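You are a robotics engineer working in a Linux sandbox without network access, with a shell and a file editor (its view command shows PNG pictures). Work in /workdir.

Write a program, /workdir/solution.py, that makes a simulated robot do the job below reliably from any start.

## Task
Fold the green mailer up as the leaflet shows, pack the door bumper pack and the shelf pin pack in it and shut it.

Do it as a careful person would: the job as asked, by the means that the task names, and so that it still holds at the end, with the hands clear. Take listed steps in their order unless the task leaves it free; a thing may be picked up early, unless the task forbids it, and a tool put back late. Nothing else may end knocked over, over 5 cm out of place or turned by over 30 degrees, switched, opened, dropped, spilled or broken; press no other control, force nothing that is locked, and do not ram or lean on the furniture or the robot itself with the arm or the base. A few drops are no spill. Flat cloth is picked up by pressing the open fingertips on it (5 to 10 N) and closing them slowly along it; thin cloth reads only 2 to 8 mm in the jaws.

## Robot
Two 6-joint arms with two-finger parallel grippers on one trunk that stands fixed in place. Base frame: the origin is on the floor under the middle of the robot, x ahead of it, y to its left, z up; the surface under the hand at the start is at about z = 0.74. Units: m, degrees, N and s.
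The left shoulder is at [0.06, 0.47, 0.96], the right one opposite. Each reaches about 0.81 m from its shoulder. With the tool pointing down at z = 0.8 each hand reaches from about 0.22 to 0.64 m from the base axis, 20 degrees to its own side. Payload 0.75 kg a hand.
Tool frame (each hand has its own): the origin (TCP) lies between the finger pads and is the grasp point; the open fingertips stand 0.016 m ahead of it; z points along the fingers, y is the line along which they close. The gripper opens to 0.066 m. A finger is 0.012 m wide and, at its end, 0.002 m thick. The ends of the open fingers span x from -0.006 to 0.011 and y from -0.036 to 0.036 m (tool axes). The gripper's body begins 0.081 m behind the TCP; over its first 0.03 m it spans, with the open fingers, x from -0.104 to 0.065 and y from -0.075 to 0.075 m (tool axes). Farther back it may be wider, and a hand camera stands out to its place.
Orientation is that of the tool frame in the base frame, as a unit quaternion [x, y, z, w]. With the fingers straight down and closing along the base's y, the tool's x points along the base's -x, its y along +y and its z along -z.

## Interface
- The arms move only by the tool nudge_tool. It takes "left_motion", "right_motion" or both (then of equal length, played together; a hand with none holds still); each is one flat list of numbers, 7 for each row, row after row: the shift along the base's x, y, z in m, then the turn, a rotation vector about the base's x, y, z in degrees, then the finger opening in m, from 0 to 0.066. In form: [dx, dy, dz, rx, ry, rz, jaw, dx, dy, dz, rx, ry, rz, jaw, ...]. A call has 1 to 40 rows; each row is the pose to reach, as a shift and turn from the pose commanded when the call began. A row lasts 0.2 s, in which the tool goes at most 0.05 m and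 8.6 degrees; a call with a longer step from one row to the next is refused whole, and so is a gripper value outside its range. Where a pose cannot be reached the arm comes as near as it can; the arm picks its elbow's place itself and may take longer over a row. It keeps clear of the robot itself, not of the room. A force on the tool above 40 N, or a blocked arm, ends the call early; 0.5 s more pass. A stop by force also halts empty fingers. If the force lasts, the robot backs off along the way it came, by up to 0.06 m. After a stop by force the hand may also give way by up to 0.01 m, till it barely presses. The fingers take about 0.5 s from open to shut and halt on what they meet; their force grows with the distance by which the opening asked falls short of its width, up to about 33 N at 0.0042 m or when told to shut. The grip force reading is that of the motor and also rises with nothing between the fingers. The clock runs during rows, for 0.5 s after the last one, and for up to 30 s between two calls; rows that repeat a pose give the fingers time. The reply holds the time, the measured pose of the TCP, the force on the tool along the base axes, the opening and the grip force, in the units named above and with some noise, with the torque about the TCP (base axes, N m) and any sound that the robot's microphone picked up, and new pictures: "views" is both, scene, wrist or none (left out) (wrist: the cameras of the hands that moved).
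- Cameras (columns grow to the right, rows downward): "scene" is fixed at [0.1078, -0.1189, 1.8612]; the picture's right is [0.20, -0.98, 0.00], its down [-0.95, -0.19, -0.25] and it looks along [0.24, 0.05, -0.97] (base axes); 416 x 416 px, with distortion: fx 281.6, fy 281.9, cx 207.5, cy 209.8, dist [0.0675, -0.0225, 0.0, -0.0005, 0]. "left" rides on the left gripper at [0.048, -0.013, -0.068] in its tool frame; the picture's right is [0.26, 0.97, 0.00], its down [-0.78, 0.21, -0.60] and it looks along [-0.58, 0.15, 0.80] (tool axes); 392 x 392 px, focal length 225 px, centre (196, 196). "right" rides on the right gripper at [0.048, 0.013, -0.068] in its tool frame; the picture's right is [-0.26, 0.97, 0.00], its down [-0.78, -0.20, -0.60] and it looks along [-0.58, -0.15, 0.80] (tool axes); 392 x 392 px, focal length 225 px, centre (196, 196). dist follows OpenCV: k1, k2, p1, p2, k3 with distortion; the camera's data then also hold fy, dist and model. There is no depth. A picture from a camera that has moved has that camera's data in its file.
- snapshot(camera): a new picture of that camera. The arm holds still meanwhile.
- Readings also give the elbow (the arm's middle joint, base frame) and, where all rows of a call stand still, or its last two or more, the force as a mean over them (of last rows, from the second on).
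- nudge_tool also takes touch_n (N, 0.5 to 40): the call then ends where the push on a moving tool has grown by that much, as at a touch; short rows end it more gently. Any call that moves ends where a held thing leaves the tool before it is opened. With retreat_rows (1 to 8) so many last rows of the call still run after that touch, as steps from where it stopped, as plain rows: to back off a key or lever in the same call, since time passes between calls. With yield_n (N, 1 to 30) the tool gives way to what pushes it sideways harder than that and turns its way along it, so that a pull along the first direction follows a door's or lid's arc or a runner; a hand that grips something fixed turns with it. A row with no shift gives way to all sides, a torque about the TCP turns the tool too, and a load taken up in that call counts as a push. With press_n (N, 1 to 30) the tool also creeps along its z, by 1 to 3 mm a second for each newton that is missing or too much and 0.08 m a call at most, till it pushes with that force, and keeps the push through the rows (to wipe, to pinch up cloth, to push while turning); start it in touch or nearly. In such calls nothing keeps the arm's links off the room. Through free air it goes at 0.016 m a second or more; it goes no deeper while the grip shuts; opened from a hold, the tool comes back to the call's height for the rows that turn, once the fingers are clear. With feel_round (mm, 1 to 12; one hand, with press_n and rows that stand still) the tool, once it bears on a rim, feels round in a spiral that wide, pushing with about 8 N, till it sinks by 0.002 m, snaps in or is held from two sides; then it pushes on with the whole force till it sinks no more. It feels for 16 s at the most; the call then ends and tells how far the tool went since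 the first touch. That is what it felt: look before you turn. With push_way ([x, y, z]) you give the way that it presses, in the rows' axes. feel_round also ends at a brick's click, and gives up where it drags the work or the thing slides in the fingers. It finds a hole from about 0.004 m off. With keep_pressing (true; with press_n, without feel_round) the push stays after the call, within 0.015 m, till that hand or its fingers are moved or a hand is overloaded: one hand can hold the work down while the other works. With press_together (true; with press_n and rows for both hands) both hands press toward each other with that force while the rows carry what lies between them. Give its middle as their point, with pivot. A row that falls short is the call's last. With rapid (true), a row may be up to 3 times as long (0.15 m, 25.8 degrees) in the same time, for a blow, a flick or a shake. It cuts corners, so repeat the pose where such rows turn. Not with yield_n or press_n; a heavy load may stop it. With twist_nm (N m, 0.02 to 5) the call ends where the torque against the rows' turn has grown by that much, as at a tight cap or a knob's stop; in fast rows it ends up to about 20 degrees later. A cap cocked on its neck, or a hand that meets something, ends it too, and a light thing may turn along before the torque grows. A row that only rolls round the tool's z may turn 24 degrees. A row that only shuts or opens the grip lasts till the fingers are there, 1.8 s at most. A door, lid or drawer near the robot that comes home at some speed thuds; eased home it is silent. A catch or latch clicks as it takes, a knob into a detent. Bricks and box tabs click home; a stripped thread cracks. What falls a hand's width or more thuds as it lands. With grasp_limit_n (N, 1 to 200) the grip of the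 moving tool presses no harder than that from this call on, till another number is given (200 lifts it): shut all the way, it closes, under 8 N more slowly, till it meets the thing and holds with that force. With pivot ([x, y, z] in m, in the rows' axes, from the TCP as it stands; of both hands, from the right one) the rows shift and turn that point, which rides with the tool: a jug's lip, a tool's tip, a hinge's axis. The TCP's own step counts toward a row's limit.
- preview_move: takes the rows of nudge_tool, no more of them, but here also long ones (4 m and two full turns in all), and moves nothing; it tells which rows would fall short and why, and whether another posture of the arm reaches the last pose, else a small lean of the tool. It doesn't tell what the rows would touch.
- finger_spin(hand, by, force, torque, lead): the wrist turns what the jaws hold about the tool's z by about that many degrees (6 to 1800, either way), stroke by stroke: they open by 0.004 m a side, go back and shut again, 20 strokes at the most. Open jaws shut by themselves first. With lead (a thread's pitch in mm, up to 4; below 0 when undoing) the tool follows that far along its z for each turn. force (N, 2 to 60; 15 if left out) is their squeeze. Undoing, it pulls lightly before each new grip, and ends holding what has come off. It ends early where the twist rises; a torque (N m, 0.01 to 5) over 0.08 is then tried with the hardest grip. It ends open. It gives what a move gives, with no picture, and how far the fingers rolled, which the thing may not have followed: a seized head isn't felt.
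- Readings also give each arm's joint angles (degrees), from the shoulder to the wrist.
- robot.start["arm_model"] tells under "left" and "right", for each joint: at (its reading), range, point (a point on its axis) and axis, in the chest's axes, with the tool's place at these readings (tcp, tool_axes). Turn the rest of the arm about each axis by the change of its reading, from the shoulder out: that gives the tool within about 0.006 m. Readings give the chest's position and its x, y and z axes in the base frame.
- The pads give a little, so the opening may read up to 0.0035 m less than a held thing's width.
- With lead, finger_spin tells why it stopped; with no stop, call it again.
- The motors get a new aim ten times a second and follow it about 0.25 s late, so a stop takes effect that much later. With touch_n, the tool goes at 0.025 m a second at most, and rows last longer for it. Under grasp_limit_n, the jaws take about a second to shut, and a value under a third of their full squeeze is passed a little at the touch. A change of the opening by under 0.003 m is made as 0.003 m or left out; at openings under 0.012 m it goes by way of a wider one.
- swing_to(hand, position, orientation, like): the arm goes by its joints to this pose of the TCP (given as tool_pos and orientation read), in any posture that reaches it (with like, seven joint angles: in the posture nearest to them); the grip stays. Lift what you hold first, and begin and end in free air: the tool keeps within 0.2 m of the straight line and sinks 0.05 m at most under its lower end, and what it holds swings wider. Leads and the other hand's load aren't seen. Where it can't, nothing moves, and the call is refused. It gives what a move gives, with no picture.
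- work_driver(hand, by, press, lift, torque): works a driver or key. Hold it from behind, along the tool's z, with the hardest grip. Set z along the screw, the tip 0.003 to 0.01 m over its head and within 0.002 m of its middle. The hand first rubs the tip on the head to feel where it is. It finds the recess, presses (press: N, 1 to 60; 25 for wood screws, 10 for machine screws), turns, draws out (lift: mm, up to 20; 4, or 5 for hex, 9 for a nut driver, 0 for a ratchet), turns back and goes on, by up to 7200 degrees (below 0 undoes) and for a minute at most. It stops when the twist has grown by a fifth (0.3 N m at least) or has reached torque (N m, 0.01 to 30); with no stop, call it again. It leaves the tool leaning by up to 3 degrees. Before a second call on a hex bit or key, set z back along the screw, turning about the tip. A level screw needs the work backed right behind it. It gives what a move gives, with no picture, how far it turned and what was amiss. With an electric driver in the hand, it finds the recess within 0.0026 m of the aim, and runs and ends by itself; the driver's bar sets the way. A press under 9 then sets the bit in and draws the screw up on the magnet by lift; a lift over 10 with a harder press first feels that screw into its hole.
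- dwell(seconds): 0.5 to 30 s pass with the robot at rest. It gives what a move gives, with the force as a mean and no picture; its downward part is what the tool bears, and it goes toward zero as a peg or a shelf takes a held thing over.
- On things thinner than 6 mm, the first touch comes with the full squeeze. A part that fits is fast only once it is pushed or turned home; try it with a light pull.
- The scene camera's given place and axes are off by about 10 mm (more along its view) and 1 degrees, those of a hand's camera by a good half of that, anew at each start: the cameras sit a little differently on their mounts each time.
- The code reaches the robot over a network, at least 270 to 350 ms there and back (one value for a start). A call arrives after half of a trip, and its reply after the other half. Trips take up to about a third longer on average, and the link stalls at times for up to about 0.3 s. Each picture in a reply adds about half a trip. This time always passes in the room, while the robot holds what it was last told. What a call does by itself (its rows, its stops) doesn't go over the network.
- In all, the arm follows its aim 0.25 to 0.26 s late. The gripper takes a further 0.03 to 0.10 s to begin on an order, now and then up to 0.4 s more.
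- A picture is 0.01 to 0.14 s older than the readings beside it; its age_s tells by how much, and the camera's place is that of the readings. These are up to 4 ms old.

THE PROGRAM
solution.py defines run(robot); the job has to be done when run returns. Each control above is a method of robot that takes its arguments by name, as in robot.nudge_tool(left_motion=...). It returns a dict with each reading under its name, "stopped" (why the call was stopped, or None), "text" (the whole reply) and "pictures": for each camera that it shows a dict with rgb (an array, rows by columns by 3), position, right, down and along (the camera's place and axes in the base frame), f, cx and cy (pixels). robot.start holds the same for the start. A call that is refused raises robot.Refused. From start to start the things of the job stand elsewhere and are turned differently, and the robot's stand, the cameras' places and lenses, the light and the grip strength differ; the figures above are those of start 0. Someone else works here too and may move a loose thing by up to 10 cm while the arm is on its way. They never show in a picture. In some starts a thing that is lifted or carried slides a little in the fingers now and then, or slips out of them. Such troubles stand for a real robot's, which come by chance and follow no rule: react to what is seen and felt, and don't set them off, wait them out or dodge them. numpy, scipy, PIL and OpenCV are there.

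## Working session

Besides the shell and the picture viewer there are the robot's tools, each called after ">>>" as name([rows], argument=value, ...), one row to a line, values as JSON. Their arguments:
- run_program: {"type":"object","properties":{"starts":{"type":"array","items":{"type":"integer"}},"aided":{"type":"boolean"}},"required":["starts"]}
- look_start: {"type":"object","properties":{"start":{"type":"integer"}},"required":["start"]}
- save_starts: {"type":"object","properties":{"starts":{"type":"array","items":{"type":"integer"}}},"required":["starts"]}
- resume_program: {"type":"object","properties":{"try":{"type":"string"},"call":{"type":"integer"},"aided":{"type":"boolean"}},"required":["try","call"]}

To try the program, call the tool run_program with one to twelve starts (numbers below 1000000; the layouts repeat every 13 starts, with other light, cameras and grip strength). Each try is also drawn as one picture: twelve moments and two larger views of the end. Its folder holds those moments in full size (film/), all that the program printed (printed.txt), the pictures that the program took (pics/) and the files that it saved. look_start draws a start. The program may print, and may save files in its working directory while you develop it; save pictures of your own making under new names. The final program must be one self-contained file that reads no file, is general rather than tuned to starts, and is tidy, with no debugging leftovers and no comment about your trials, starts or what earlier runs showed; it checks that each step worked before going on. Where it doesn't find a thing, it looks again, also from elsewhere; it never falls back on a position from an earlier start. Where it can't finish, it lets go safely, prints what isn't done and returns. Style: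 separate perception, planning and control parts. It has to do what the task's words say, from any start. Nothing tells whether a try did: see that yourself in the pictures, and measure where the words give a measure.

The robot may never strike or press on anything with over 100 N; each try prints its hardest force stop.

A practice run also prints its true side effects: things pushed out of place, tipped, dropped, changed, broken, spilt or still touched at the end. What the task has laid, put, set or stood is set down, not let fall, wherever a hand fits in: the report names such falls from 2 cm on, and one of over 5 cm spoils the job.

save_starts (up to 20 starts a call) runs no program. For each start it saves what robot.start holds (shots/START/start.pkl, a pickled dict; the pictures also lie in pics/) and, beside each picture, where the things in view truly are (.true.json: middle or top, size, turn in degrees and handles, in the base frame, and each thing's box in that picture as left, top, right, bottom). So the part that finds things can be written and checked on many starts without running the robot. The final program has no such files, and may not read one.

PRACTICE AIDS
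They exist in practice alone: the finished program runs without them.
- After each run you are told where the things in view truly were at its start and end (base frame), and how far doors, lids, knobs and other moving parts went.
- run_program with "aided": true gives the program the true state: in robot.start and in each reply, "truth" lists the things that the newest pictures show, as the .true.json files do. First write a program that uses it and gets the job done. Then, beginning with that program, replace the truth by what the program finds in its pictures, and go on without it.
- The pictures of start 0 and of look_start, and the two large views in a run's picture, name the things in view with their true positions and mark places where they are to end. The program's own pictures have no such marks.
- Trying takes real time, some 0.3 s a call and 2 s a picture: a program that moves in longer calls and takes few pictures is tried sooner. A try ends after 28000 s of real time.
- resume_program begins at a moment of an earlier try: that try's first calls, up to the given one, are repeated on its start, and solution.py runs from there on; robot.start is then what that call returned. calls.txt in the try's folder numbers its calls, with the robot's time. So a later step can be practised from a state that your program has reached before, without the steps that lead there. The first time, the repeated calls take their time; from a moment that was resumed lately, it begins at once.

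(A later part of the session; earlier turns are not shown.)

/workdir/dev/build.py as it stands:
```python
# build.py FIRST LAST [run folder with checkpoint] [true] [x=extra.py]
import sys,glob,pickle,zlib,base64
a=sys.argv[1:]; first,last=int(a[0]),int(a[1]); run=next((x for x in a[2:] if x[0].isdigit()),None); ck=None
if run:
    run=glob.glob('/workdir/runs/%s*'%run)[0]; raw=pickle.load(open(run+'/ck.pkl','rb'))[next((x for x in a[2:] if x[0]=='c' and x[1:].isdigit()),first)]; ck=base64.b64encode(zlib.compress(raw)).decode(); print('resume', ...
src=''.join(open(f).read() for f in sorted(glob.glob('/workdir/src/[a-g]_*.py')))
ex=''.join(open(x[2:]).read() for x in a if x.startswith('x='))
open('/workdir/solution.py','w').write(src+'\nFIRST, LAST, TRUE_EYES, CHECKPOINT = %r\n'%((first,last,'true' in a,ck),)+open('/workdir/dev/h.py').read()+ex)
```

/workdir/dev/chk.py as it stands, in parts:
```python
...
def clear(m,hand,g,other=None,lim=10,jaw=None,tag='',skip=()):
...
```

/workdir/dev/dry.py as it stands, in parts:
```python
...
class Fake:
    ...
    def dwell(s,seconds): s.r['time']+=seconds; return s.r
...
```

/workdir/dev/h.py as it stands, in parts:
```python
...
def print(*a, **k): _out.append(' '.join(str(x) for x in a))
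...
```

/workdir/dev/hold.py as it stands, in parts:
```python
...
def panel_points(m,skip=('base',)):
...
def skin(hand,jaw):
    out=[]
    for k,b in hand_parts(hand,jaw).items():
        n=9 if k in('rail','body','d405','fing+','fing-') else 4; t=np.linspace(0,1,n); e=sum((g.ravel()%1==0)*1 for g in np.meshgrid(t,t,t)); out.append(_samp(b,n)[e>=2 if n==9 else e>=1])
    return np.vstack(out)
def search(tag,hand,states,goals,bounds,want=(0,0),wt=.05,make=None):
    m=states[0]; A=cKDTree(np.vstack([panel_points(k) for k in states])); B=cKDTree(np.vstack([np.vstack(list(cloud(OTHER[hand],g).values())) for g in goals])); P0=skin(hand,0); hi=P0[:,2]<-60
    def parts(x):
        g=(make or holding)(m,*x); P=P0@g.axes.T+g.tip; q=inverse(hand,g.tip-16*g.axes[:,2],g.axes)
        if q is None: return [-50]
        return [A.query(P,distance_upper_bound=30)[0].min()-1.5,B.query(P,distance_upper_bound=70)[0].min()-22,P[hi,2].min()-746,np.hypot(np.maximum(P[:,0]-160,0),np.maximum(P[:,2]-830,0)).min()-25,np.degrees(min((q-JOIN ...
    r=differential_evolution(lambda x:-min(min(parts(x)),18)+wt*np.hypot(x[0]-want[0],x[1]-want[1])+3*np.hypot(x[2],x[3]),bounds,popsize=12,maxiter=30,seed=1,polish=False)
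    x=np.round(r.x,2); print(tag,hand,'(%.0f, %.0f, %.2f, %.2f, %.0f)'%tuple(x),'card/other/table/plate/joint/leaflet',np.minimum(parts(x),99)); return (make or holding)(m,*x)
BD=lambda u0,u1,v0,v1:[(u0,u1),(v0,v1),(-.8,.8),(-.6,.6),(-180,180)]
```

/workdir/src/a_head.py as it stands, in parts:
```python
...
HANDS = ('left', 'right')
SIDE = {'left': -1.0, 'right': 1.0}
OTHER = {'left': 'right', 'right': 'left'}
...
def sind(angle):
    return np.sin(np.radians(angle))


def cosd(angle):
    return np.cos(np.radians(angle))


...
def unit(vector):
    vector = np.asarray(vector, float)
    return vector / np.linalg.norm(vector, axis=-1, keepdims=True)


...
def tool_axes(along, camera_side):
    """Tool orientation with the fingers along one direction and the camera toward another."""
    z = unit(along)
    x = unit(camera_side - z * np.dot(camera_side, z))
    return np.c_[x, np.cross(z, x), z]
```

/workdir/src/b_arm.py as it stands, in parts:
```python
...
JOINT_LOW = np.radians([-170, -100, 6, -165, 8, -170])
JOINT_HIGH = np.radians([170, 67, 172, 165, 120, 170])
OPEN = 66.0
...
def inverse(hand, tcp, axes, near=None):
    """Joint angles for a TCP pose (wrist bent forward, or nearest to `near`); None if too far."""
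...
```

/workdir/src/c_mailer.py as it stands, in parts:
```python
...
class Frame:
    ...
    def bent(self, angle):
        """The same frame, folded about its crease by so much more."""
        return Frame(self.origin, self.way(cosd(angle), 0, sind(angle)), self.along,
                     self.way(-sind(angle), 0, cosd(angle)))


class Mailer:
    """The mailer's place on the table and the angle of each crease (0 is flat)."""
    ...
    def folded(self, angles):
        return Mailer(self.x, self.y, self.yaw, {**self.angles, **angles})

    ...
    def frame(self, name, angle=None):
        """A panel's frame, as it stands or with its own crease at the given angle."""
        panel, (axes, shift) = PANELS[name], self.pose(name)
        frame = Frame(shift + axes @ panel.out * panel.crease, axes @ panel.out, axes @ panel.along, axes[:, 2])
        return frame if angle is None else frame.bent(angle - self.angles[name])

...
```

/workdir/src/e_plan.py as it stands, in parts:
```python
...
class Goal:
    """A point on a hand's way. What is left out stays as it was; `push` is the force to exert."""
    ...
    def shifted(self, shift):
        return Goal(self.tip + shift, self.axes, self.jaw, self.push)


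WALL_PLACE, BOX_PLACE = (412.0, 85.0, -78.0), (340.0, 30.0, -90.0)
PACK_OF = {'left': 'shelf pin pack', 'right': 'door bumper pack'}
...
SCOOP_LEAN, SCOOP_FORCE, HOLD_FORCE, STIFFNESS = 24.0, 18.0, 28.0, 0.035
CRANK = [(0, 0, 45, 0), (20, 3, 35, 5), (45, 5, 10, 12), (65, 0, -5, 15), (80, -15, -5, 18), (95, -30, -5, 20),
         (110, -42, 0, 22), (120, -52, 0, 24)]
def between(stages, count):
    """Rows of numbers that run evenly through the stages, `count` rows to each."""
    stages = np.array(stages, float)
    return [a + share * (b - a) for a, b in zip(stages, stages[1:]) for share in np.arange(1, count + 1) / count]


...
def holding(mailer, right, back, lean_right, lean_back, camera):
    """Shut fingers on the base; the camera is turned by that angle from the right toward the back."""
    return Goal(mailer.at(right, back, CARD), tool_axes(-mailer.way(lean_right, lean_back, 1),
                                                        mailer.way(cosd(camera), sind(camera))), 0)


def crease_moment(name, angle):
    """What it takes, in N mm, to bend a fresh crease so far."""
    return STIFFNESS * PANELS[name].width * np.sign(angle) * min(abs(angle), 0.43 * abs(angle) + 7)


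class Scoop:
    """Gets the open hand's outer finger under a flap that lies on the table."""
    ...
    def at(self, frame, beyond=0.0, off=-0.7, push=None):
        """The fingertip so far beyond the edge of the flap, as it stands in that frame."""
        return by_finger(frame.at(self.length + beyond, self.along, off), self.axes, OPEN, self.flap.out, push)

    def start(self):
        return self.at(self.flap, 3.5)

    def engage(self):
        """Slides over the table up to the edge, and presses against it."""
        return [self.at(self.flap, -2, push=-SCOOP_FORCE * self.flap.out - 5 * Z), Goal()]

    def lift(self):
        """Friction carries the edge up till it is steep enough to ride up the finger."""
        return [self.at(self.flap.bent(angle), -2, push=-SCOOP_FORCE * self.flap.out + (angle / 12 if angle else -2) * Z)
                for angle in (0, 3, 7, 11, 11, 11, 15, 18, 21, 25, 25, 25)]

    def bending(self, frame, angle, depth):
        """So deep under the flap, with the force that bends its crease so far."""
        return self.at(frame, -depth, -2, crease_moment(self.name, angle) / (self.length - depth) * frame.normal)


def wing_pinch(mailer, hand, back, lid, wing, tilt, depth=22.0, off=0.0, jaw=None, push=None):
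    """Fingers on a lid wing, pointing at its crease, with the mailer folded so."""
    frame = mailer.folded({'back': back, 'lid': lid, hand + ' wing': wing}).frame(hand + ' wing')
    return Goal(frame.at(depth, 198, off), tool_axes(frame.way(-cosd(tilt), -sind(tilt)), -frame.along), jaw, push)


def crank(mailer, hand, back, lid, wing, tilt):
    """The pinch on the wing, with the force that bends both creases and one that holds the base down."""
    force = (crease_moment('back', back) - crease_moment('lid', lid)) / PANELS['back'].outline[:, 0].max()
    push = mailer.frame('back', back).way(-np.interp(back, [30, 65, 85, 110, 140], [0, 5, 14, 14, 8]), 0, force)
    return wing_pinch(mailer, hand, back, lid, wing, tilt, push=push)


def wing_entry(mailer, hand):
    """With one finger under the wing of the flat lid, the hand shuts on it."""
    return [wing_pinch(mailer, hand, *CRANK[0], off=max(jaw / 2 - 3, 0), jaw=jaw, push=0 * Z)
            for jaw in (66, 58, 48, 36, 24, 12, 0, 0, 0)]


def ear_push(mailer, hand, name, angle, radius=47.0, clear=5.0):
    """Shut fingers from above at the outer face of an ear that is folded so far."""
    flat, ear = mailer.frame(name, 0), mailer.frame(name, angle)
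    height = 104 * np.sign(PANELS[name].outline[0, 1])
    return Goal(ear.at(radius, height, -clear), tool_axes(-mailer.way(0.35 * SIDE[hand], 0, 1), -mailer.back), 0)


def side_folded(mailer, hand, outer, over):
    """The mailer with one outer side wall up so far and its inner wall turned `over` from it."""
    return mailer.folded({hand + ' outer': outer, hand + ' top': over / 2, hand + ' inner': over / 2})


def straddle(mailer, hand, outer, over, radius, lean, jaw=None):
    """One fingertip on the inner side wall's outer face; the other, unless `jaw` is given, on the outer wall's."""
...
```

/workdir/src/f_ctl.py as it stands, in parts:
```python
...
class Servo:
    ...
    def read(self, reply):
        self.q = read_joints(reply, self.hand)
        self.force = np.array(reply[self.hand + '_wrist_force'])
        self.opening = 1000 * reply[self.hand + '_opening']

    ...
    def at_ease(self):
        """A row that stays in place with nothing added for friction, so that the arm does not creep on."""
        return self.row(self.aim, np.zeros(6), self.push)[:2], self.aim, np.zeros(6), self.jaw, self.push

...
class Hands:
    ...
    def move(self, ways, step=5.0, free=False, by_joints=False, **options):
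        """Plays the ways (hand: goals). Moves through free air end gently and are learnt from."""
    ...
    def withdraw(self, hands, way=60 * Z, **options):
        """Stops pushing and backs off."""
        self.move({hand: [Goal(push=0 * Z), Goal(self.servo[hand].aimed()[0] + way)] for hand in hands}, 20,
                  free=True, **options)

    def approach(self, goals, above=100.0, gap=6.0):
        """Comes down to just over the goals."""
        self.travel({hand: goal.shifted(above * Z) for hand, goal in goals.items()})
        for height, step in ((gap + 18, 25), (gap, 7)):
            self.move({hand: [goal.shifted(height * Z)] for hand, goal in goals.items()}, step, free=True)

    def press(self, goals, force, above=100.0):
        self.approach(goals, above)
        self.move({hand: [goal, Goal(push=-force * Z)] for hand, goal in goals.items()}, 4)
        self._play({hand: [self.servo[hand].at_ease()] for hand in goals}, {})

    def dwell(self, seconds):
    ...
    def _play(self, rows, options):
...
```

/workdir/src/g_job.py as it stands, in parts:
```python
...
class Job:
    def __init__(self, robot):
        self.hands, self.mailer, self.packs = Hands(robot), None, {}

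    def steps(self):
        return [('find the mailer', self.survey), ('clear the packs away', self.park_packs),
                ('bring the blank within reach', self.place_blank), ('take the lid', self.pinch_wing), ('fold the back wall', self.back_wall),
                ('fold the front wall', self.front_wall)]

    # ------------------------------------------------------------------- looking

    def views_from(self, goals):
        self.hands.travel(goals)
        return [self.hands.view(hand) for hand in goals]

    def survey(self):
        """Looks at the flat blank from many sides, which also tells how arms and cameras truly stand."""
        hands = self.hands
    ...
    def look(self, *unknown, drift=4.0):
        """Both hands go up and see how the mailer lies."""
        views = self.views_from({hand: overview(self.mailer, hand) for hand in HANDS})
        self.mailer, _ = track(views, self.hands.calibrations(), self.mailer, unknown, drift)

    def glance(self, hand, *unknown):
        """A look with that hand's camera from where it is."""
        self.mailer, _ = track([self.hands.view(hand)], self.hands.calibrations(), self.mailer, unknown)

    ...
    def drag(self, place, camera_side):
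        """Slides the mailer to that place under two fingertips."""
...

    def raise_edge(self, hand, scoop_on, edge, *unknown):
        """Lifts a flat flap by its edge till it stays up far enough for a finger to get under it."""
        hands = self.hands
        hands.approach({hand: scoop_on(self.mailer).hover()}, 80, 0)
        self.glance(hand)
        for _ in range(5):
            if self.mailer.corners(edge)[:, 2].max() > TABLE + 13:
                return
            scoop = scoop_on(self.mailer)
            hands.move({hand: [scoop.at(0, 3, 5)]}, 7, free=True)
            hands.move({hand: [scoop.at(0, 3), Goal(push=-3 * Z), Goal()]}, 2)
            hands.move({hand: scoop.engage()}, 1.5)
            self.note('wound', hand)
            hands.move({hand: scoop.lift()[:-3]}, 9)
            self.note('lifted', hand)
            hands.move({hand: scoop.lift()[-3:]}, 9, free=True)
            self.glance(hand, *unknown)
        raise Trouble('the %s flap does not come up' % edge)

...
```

```bash
cd /workdir; cat > /tmp/s5.py <<'E'
import sys
exec(open('dev/hold.py').read())
if sys.argv[1]=='a':
  m=Mailer(*WALL_PLACE)
  for h,al,cs in (('right',30,1),('left',-35,-1)):
    sc=Scoop(m,'front',al,cs*m.right); G=[sc.start()]+[sc.bending(sc.flap.bent(a),a,16) for a in (40,70,104)]
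    for g in (G[0],G[-1]): clear(m,h,g)
    search('front '+h,OTHER[h],[m.folded({'front':a}) for a in (0,60,100)],G,BD(-50,50,-10,35),(0,20),.06)
else:
  for pl in ((335,35,-90),(335,25,-84)):
    m=Mailer(*pl).folded({'front':57}); sc=Scoop(m,'left wing',198,-m.back); G=[sc.start(),sc.lift()[-1]]+wing_entry(m,'left')[::4]
    g=search('wing','right',[m],G,BD(-20,80,160,200),(30,200),.04); clear(m,'right',g)
E
python3 /tmp/s5.py a > /tmp/a.out & python3 /tmp/s5.py b; wait; cat /tmp/a.out
```

```text
wing right (36, 195, 0.31, -0.37, -95) card/other/table/plate/joint/leaflet [ 0.5 99.  38.7 99.   1.4  2.7]
 r r571  [46 62 51 -4 42 56] d405/LEAFLET
wing right (42, 190, 0.31, -0.35, -85) card/other/table/plate/joint/leaflet [ 0.3 99.  39.5 99.   0.3  3.3]
 r r575  [45 63 48  2 44 36] d405/LEAFLET
 r r517  [ 70  49  74 -28  48 -14] 
 r r562  [ 64  53  55 -22  58 -29] 
front right left (-6, 20, -0.58, 0.24, -0) card/other/table/plate/joint/leaflet [28.3 18.5 29.4 99.  18.4 99. ]
 l r422  [ 68  35 103 -36  44  16] 
 l r443  [ 58  31  97 -31  47   1] 
front left right (50, -4, 0.57, -0.15, 166) card/other/table/plate/joint/leaflet [ 9.8 10.5 34.6 99.   9.2 72.2]
```

```bash
cd /workdir; python3 - <<'E'
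p='/workdir/src/e_plan.py'; s=open(p).read()
s=s.replace("(340.0, 30.0, -90.0)","(335.0, 35.0, -90.0)")
a=s.index('def ear_push'); b=s.index('def side_folded')
s=s[:a]+'''def ear_push(mailer, hand, wall, angle):
    """Shut fingers from above at the outer face of an ear that is folded so far; its wall gives a little."""
    name, end = '%s %s ear' % (hand, wall), 1 if wall == 'back' else -1
    ear = mailer.folded({wall: mailer[wall] - np.interp(angle, [90, 155], [0, 13])}).frame(name, angle)
    axes = tool_axes(-mailer.way(0.35 * SIDE[hand], -0.1 * end, 1), mailer.back)
    return Goal(ear.at(47, 94 * end, -5), axes, 0, crease_moment(name, max(angle, 0)) / 47 * ear.normal)


def ear_hold(mailer, hand, front, back, hover=0.0, force=0.0):
    """One fingertip on the top edge of each of the hand's ears, with the front and back walls up so far."""
    mailer = mailer.folded({'front': front, 'back': back})
    first = mailer.frame(hand + ' front ear').at(49.8, -114.7)
    span = mailer.frame(hand + ' back ear').at(49.8, 114.7) + hover * Z - first
    jaw, across = min(np.linalg.norm(span) - 3, OPEN), unit(span)
    axes = tool_axes(across * across[2] - Z, SIDE[hand] * np.cross(Z, across))
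    return Goal(first + (jaw + 3) / 2 * across, axes, jaw, -force * Z)


'''+s[b:]
open(p,'w').write(s)

p='/workdir/src/g_job.py'; s=open(p).read()
a=s.index('    def steps'); b=s.index('    # ------------------------------------------------------------------- looking')
s=s[:a]+'''    def steps(self):
        return [('find the mailer', self.survey), ('clear the packs away', self.park_packs),
                ('bring the blank within reach', self.place_blank), ('fold the front wall', self.front_wall),
                ('fold the back wall', self.back_wall), ('fold the ears in', self.ears),
                ('fold the outer side walls', self.outer_walls), ('lock the right side wall', self.first_side),
                ('lock the left side wall', self.second_side)]

'''+s[b:]
a=s.index('    def raise_edge')
s=s[:a]+'''    def scoop(self, hand, holder, *flap):
        """With the other hand holding the card in line, gets a finger under a flap."""
        hands = self.hands
        hands.press({OTHER[hand]: holding(self.mailer, *holder)}, HOLD_FORCE)
        hands.approach({hand: Scoop(self.mailer, *flap).start()}, 90, 20)
        self.glance(hand)
        scoop = Scoop(self.mailer, *flap)
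        hands.move({hand: [scoop.start().shifted(5 * Z)]}, 7, free=True)
        hands.move({hand: [scoop.start(), Goal(push=-3 * Z), Goal()]}, 2)
        hands.move({hand: scoop.engage(), OTHER[hand]: [Goal(push=10 * scoop.flap.out - HOLD_FORCE * Z)]}, 1.5)
        hands.move({hand: scoop.lift()}, 6)
        self.note('scooped', hand)
        return scoop

    def front_wall(self):
        hands = self.hands
        scoop = self.scoop('right', (-6, 20, -0.58, 0.24, 0), 'front', 30, self.mailer.right)
        way = [scoop.bending(scoop.flap.bent(angle), angle, 16) for angle in range(34, 110, 6)]
        hands.move({'right': way, 'left': [Goal(push=-HOLD_FORCE * Z)]}, 8)
        hands.dwell(6)
        self.note('held', 'right')
        hands.move({'right': [Goal(way[-4].tip), Goal(way[4].tip, push=0 * Z), way[2].shifted(14 * scoop.flap.out)]}, 12)
        hands.withdraw(HANDS, 80 * Z)
        self.mailer = self.mailer.folded({'front': 57})
        self.look({'front': range(0, 100, 10)})

    def back_wall(self):
        hands = self.hands
        self.drag(BOX_PLACE, -X)
        self.scoop('left', (30, 187, 0.35, -0.4, -100), 'left wing', 198, -self.mailer.back)
        hands.move({'left': wing_entry(self.mailer, 'left'), 'right': [Goal(push=-HOLD_FORCE * Z)]}, 6)
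        self.note('pinched', 'left')
        hands.withdraw(['right'], 30 * Z)
        hands.press({'right': holding(self.mailer, -5, -8, 0.34, -0.2, 79)}, HOLD_FORCE, 50)
        self.glance('left', {'left wing': (30, 45)})
        mailer = self.mailer
        hands.move({'left': [crank(mailer, 'left', *row) for row in between(CRANK, 5)]}, 8)
        hands.dwell(6)
        self.note('held', 'left', ('left', 'right'))
        rest = (55, -14, 0, 15)
        hands.move({'left': [wing_pinch(mailer, 'left', *row, push=share * hands['left'].push)
                             for *row, share in between([(*CRANK[-1], 1), (80, -30, 0, 20, 0.4), (*rest, 0)], 7)]}, 10)
        hands.move({'left': [Goal(jaw=40), Goal(), Goal(), wing_pinch(mailer, 'left', *rest, depth=85)]}, 15)
        hands.withdraw(HANDS, 80 * Z)
        self.mailer = mailer.folded({'back': 52, 'lid': -13, 'left wing': 3})
        self.look({'back': range(0, 100, 10), 'lid': range(-30, 20, 15)})

    def ears(self):
        hands = self.hands
        for hand in HANDS:
            side = SIDE[hand]
            hands.press({OTHER[hand]: holding(self.mailer, -40 * side, 0, -0.45 * side, 0, 90)}, HOLD_FORCE)
            for wall in ('front', 'back'):
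                start = ear_push(self.mailer, hand, wall, -35)
                hands.approach({hand: start}, 90, 30)
                self.glance(hand)
                way = [ear_push(self.mailer, hand, wall, angle) for angle in range(-35, 156, 10)]
                hands.move({hand: way}, 9)
                hands.dwell(6)
                self.note('held', hand, (hand, OTHER[hand]))
                hands.move({hand: [Goal(goal.tip, push=0 * Z) for goal in way[-3:9:-2]]}, 15)
                hands.withdraw([hand], 70 * Z)
                self.mailer = self.mailer.folded({'%s %s ear' % (hand, wall): 88})
            hands.withdraw([OTHER[hand]], 90 * Z)
            self.look(*({'%s %s ear' % (hand, wall): range(0, 120, 12)} for wall in ('front', 'back')))

    def outer_walls(self):
        hands = self.hands
        for hand in HANDS:
            side = SIDE[hand]
            scoop = self.scoop(hand, (-30 * side, 0, -0.45 * side, 0, 90), hand + ' inner', 0, self.mailer.back)
            way = [scoop.bending(side_folded(self.mailer, hand, *row).frame(hand + ' inner'), row[1] / 2, 20)
                   for row in between([(10, 18), (30, 24), (55, 40), (82, 60)], 5)]
            hands.move({hand: way, OTHER[hand]: [Goal(push=-HOLD_FORCE * Z)]}, 9)
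            hands.dwell(3)
            self.note('held', hand, (hand, OTHER[hand]))
            hands.move({hand: [Goal(way[-4].tip), Goal(way[6].tip, push=0 * Z), way[5].shifted(25 * scoop.flap.out)]}, 15)
            hands.withdraw(HANDS, 100 * Z)
            self.mailer = side_folded(self.mailer, hand, 42, 24)
            self.look({hand + ' outer': range(0, 70, 10), hand + ' inner': range(-10, 50, 15)})

    def hold_walls(self, hand):
        """Draws the front and back walls upright by the top edges of the hand's two ears."""
        hands = self.hands
        tilted = lambda: ear_hold(self.mailer, hand, 90, self.mailer['back'], 14)
        on_front = lambda angle, force: tilted().shifted(ear_top(self.mailer, hand, 'front', angle) - ear_top(self.mailer, hand, 'front', 90))
        hands.approach({hand: on_front(self.mailer['front'], 0)}, 70, 14)
        self.glance(hand, *({'%s %s ear' % (hand, wall): ()} for wall in ('front', 'back')))
        front, back = self.mailer['front'], self.mailer['back']
        hands.move({hand: [on_front(front, 0).shifted(4 * Z)]}, 5, free=True)
        hands.move({hand: [Goal(on_front(angle, 0).tip, push=-force * Z) for angle, force in between([(front - 3, 1), (90, 6)], 11)]}, 4)
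        self.note('front', hand, (hand, OTHER[hand]))
        hands.move({hand: [ear_hold(self.mailer, hand, *row) for row in
                           between([(90, back, 14, 6), (90, back, 0, 8)], 4) + between([(90, back, 0, 8), (92, 92, 0, 20)], 12)]}, 4)
        hands.settle([hand])
        self.note('both', hand, (hand, OTHER[hand]))
        self.mailer = self.mailer.folded({'front': 91, 'back': 91})

    def lock_side(self, hand):
        hands = self.hands
        outer, over = self.mailer[hand + ' outer'], self.mailer[hand + ' top'] + self.mailer[hand + ' inner']
        hands.approach({hand: straddle(self.mailer, hand, outer - 6, over - 6, 45, 28, 56)}, 70, 10)
        self.glance(hand, {'front': (60, 90)}, {'back': (55, 90)})
        mailer = self.mailer
        for stages in ([(outer - 6, over - 6, 45, 28, 56), (78, 62, 45, 28, 56), (90, 90, 43, 28, 58)],):
            hands.move({hand: [straddle(mailer, hand, *row) for row in between(stages, 7)]}, 8)
        self.note('up', hand, (hand, OTHER[hand]))
        for stages in ([(90, 90, 43, 28), (90, 135, 44, 12)], [(90, 135, 44, 12), (90, 172, 45, 0)]):
            hands.move({hand: [straddle(mailer, hand, *row) for row in between(stages, 10)]}, 8)
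            self.note('over', hand, (hand, OTHER[hand]))
        hands.move({hand: [straddle(mailer, hand, 90, 180, 45, 0), Goal(jaw=0)] + [Goal()] * 6}, 8, grasp_limit_n=20)
        self.note('squeezed', hand, (hand, OTHER[hand]))
        hands.move({hand: [Goal(jaw=30), Goal(), Goal()]}, grasp_limit_n=200)
        self.note('open', hand, (hand, OTHER[hand]))
        hands.withdraw([hand], 90 * Z)
        hands.withdraw([OTHER[hand]], 90 * Z)
        self.mailer = side_folded(mailer, hand, 90, 180)
        self.look({'front': (60, 86)}, {'back': (55, 86)}, {hand + ' outer': (55, 90), hand + ' inner': (0, 45, 90)})

    def first_side(self):
        self.hold_walls('left')
        self.lock_side('right')

    def second_side(self):
        self.hands.press({'right': holding(self.mailer, 35, 0, 0.3, -0.1, 90)}, HOLD_FORCE)
        self.lock_side('left')
'''
open(p,'w').write(s)
p='/workdir/src/e_plan.py'; s=open(p).read()
s=s.replace('''def ear_hold(''','''def ear_top(mailer, hand, wall, angle):
    """The spot on an ear's sloping top edge by which its wall is drawn up, with the wall at that angle."""
    return mailer.folded({wall: angle}).frame('%s %s ear' % (hand, wall)).at(49.8, 114.7 if wall == 'back' else -114.7)


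def ear_hold(''').replace('''    mailer = mailer.folded({'front': front, 'back': back})
    first = mailer.frame(hand + ' front ear').at(49.8, -114.7)
    span = mailer.frame(hand + ' back ear').at(49.8, 114.7) + hover * Z - first
''','''    first = ear_top(mailer, hand, 'front', front)
    span = ear_top(mailer, hand, 'back', back) + hover * Z - first
''')
open(p,'w').write(s)
p='/workdir/src/f_ctl.py'; s=open(p).read()
s=s.replace('''        self._play({hand: [self.servo[hand].at_ease()] for hand in goals}, {})
''','''        self.settle(goals)

    def settle(self, hands):
        self._play({hand: [self.servo[hand].at_ease()] for hand in hands}, {})
''')
open(p,'w').write(s)
E
python3 dev/build.py 3 8 022; python3 dev/dry.py 4 | tail -50
```

```text
resume 022_start4 call 73
: self.path(hand, goals, step, by_joints) for hand, goals in ways.items()}
                   ~~~~~~~~~^^^^^^^^^^^^^^^^^^^^^^^^^^^^^^
  File "solution.py", line 826, in path
    raise Trouble('the %s hand cannot reach %s' % (hand, np.round(end)))
Trouble: the left hand cannot reach [229. 171. 750.]

== step 3 fold the front wall call 73 t 0
== step 4 fold the back wall call 93 t 57
   22 back_wall>drag hands.move(ways, 15) :: l.tip/front -1 l.fing/lfe 2 r.fing/rfe -1
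   23 back_wall>drag hands.move({hand: [way[-1].shifted(-hands[hand].mi :: l.tip/front -1
== step 5 fold the ears in call 135 t 172
   59 ears hands.approach({hand: start}, 90, 30) :: l/roll 17 l.tip/lfe 1

    hands.move({hand: way}, 9)
    ~~~~~~~~~~^^^^^^^^^^^^^^^^
  File "solution.py", line 841, in move
    paths = {hand: self.path(hand, goals, step, by_joints) for hand, goals in ways.items()}
                   ~~~~~~~~~^^^^^^^^^^^^^^^^^^^^^^^^^^^^^^
  File "solution.py", line 826, in path
    raise Trouble('the %s hand cannot reach %s' % (hand, np.round(end)))
Trouble: the left hand cannot reach [229. 171. 750.]

dry 59 calls 199 s
```

```bash
cd /workdir; python3 - <<'E'
p='/workdir/src/e_plan.py'; s=open(p).read()
a=s.index('def ear_push'); b=s.index('def ear_top')
s=s[:a]+'''def ear_way(mailer, hand, wall, top):
    """Shut fingers come from behind an ear and push it round to that angle; its wall gives a little."""
    name, end = '%s %s ear' % (hand, wall), 1 if wall == 'back' else -1
    outward_lean, end_lean, camera = EAR_POSE[wall]
    axes = tool_axes(-mailer.way(outward_lean * SIDE[hand], end_lean * end, 1),
                     mailer.way(SIDE[hand] * cosd(camera), sind(camera)))
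    way = [Goal(mailer.at(146 * SIDE[hand], 110 * end, 24), axes, 0, 0 * Z)]
    for angle in np.r_[20:top:9, top]:
        ear = mailer.folded({wall: mailer[wall] - np.interp(angle, [90, 155], [0, 13])}).frame(name, angle)
        way.append(Goal(ear.at(47, 94 * end, -5), axes, 0, crease_moment(name, angle) / 47 * ear.normal))
    return way


'''+s[b:]
s=s.replace("CRANK = [","EAR_POSE = {'front': (0.35, -0.1, 45), 'back': (0.35, -0.1, 45)}\nCRANK = [")
open(p,'w').write(s)
E
cat > /tmp/s5.py <<'E'
import sys
exec(open('dev/hold.py').read())
wall=sys.argv[1]
m=Mailer(*BOX_PLACE).folded({'front':57,'back':53,'lid':-13})
res=[]
for cam in range(-180,180,30):
  for lu,lv in ((.35,-.1),(.35,-.25),(.5,-.15),(.25,-.1)):
    EAR_POSE[wall]=(lu,lv,cam); sc=[]
    for h in HANDS:
        A=globals().setdefault('A'+h,cKDTree(panel_points(m,('base','%s %s ear'%(h,wall),wall))))
        g=holding(m,-40*SIDE[h],0,-.45*SIDE[h],0,90); B=globals().setdefault('B'+h,None) or cKDTree(skin(OTHER[h],0)@g.axes.T+g.tip); globals()['B'+h]=B
        P0=skin(h,0); W=ear_way(m,h,wall,155)
        for g in W[:1]+W[1::4]+W[-1:]:
            P=P0@g.axes.T+g.tip; q=inverse(h,g.tip-16*g.axes[:,2],g.axes)
            sc.append([-9]*5 if q is None else [A.query(P,distance_upper_bound=30)[0].min()-1.5,B.query(P,distance_upper_bound=70)[0].min()-15,np.hypot(np.maximum(P[:,0]-160,0),np.maximum(P[:,2]-830,0)).min()-20,np.degrees(min((q-JOINT_LOW).min(),(JOINT_HIGH-q).min(),(q[2]-.55))),np.maximum(P[:,1]+40,520+.5*(P[:,2]-740)-P[:,0]).min()+8])
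    sc=np.minimum(np.min(sc,0),99); res.append((sc.min(),EAR_POSE[wall],sc))
for r in sorted(res,key=lambda r:-r[0])[:6]: print(wall,*r[1:])
E
python3 /tmp/s5.py front > /tmp/a.out & python3 /tmp/s5.py back; wait; cat /tmp/a.out
```

```text
back (0.5, -0.15, -180) [17.2 99.  99.  15.4 72.8]
back (0.5, -0.15, -150) [17.  46.4 99.  15.4 70.8]
back (0.5, -0.15, -120) [17.6 45.9 99.  15.4 57.4]
back (0.5, -0.15, -30) [16.1 43.5 99.  15.4 72.9]
back (0.5, -0.15, 30) [19.  35.7 99.  15.4 89.4]
back (0.5, -0.15, 150) [20.5 53.5 99.  15.4 77.8]
front (0.35, -0.25, -120) [27.4 24.4 22.2 25.7 99. ]
front (0.35, -0.25, -90) [27.9 21.6 16.  25.7 99. ]
front (0.35, -0.25, 0) [27.8 15.  19.8 25.7 99. ]
front (0.35, -0.25, -180) [27.8 25.  14.1 25.7 99. ]
front (0.35, -0.25, -150) [27.4 31.4 13.9 25.7 99. ]
front (0.35, -0.25, 30) [27.4 26.8 13.9 25.7 99. ]
```

```bash
cd /workdir; python3 - <<'E'
p='/workdir/src/e_plan.py'; s=open(p).read()
s=s.replace("EAR_POSE = {'front': (0.35, -0.1, 45), 'back': (0.35, -0.1, 45)}\n","")
s=s.replace('''    outward_lean, end_lean, camera = EAR_POSE[wall]
    axes = tool_axes(-mailer.way(outward_lean * SIDE[hand], end_lean * end, 1),
                     mailer.way(SIDE[hand] * cosd(camera), sind(camera)))
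''','''    axes = tool_axes(-mailer.way(0.42 * SIDE[hand], -0.2 * end, 1), mailer.way(-SIDE[hand], -0.7))
''').replace("110 * end, 24)","116 * end, 26)")
open(p,'w').write(s)
p='/workdir/src/g_job.py'; s=open(p).read()
s=s.replace('''                start = ear_push(self.mailer, hand, wall, -35)
                hands.approach({hand: start}, 90, 30)
                self.glance(hand)
                way = [ear_push(self.mailer, hand, wall, angle) for angle in range(-35, 156, 10)]
''','''                hands.approach({hand: ear_way(self.mailer, hand, wall, 0)[0]}, 90, 30)
                self.glance(hand)
                way = ear_way(self.mailer, hand, wall, 155)
''').replace("way[-3:9:-2]","way[-3:7:-2]")
open(p,'w').write(s)
E
python3 dev/build.py 3 8 022; python3 dev/dry.py 4 | tail -50
```

```text
resume 022_start4 call 73
: self.path(hand, goals, step, by_joints) for hand, goals in ways.items()}
                   ~~~~~~~~~^^^^^^^^^^^^^^^^^^^^^^^^^^^^^^
  File "solution.py", line 829, in path
    raise Trouble('the %s hand cannot reach %s' % (hand, np.round(end)))
Trouble: the left hand cannot reach [335. 242. 844.]

== step 3 fold the front wall call 73 t 0
== step 4 fold the back wall call 93 t 57
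   22 back_wall>drag hands.move(ways, 15) :: l.tip/front -1 l.fing/lfe 2 r.fing/rfe -1
   23 back_wall>drag hands.move({hand: [way[-1].shifted(-hands[hand].mi :: l.tip/front -1
== step 5 fold the ears in call 135 t 172
   60 ears hands.move({hand: way}, 9) :: l.fing/lfe 2 l.tip/lfe -1
   66 ears hands.move({hand: way}, 9) :: l.fing/lbe -1 l.tip/lbe -1
   73 ears hands.press({OTHER[hand]: holding(self.mailer, -40 :: l/roll 18 l.cam/lbe 3
   74 ears hands.press({OTHER[hand]: holding(self.mailer, -40 :: l/roll 17 l.cam/lbe 1 l.carr/lfe 9
   79 ears hands.move({hand: way}, 9) :: l/roll 17 l.carr/lfe 9 l.cam/lbe 1 r.fing/rfe 2 r.tip/rfe -1
   80 ears hands.move({hand: [Goal(goal.tip, push=0 * Z) for  :: l/roll 17 l.carr/lfe 9 l.cam/lbe 1
   85 ears hands.move({hand: way}, 9) :: l/roll 17 l.carr/lfe 9 l.cam/lbe 1 r.fing/rbe -1 r.tip/rbe -1
   86 ears hands.move({hand: [Goal(goal.tip, push=0 * Z) for  :: l/roll 17 l.carr/lfe 9 l.cam/lbe 1
== step 6 fold the outer side walls call 185 t 324
^^^^^^^^^^^^^^^^^^^^^^^^^^^^^^^^^^^^^^^^^^^^^^^^^^^^^^^^^^^^^^
  File "solution.py", line 844, in move
    paths = {hand: self.path(hand, goals, step, by_joints) for hand, goals in ways.items()}
                   ~~~~~~~~~^^^^^^^^^^^^^^^^^^^^^^^^^^^^^^
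  File "solution.py", line 829, in path
    raise Trouble('the %s hand cannot reach %s' % (hand, np.round(end)))
Trouble: the left hand cannot reach [335. 242. 844.]

dry 94 calls 340 s
```

```bash
cd /workdir; sed -i "s/hand + ' inner', 0, self.mailer.back)/hand + ' inner', 0, -self.mailer.back)/" src/g_job.py; cat > /tmp/s5.py <<'E'
import sys
exec(open('dev/hold.py').read())
h=sys.argv[1]; o=OTHER[h]; s=SIDE[h]
E={'%s %s ear'%(a,b):88 for a in HANDS for b in ('front','back')}
m=Mailer(*BOX_PLACE).folded({'front':57,'back':53,'lid':-13}); me=m.folded(E)
G=[g for w in ('front','back') for g in ear_way(m,h,w,155)[::4]+ear_way(m,h,w,155)[-1:]]
sc=Scoop(me,h+' inner',0,-m.back); G+=[sc.bending(side_folded(me,h,82,60).frame(h+' inner'),30,20)]
lo,hi=sorted((-s*10,-s*60))
search('ears+sides',o,[m,me,me.folded({h+' front ear':150,h+' back ear':150}),side_folded(me,o,42,24)],G,BD(lo,hi,-15,15),(-30*s,0),.06)
mu=side_folded(side_folded(me.folded({'front':88,'back':88}),o,90,180),h,42,24)
G=[straddle(mu,h,*r) for r in ((36,18,45,28,56),(78,62,45,28,56),(90,90,43,28),(90,135,44,12),(90,180,45,0))]
for g in G: clear(mu,h,g,skip=(h+' inner',h+' outer',h+' top'))
if h=='left': search('second',o,[mu],G,BD(lo,hi+10,-25,25),(-30*s,0),.06)
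E
python3 /tmp/s5.py left > /tmp/a.out & python3 /tmp/s5.py right; wait; cat /tmp/a.out
```

```text
ears+sides left (-42, -5, -0.28, 0.05, -49) card/other/table/plate/joint/leaflet [15.8 16.4 45.7 91.6 23.8 99. ]
 r r338  [ 35  17 124  48  31  -5] 
 r r410  [ 47  24 106  35  34  21] 
 r r426  [ 50  30 102  36  31  21] d405/right wing -1
 r r466  [54 37 91 10 43 47] d405/lid -1; d405/tuck 7; d405/right wing -1
 r r490  [56 41 83  0 55 56] fing-/right front ear 2; fing-/right back ear 2; d405/lid -1; d405/tuck 8; d405/right wing -1
ears+sides right (44, 13, 0.16, -0.24, 127) card/other/table/plate/joint/leaflet [16.2 15.5 47.4 41.3 18.2 99. ]
 l r303  [ 24  13 131  50  34 -18] 
 l r362  [ 40  17 118  41  33   7] 
 l r375  [ 43  23 115  44  30   6] d405/left wing -1
 l r412  [ 48  29 106  13  37  38] d405/lid -1; d405/tuck 7; d405/left wing -1
 l r434  [ 51  33 100   0  47  51] fing+/left front ear 2; fing+/left back ear 2; d405/lid -1; d405/tuck 8; d405/left wing -1
second right (24, 6, 0.26, -0.22, 128) card/other/table/plate/joint/leaflet [15.8 14.9 44.1 35.8 15.2 99. ]
```

```bash
cd /workdir; ls; ls dev src; wc -l src/*.py
```

```text
dev
pics
runs
shots
solution.py
src
start0
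v
dev:
b.sh
build.py
chk.py
ctl0.py
dry.py
e1.py
e10.py
e11.py
e12.py
e13.py
e14.py
e15.py
e16.py
e2.py
e3.py
e4.py
e5.py
e6.py
e7.py
e8.py
e9.py
ev.py
flat.py
h.py
hold.py
j.py
kin.py
lib0.py
log.py
mk.sh
mont.py
ortho.py
out.sh
pick.py
pics.py
plot.py
servo.py
truepose.pkl
x0.py

src:
a_head.py
b_arm.py
c_mailer.py
d_see.py
e_plan.py
f_ctl.py
g_job.py
   69 src/a_head.py
   91 src/b_arm.py
  133 src/c_mailer.py
  259 src/d_see.py
  177 src/e_plan.py
  185 src/f_ctl.py
  239 src/g_job.py
 1153 total
```

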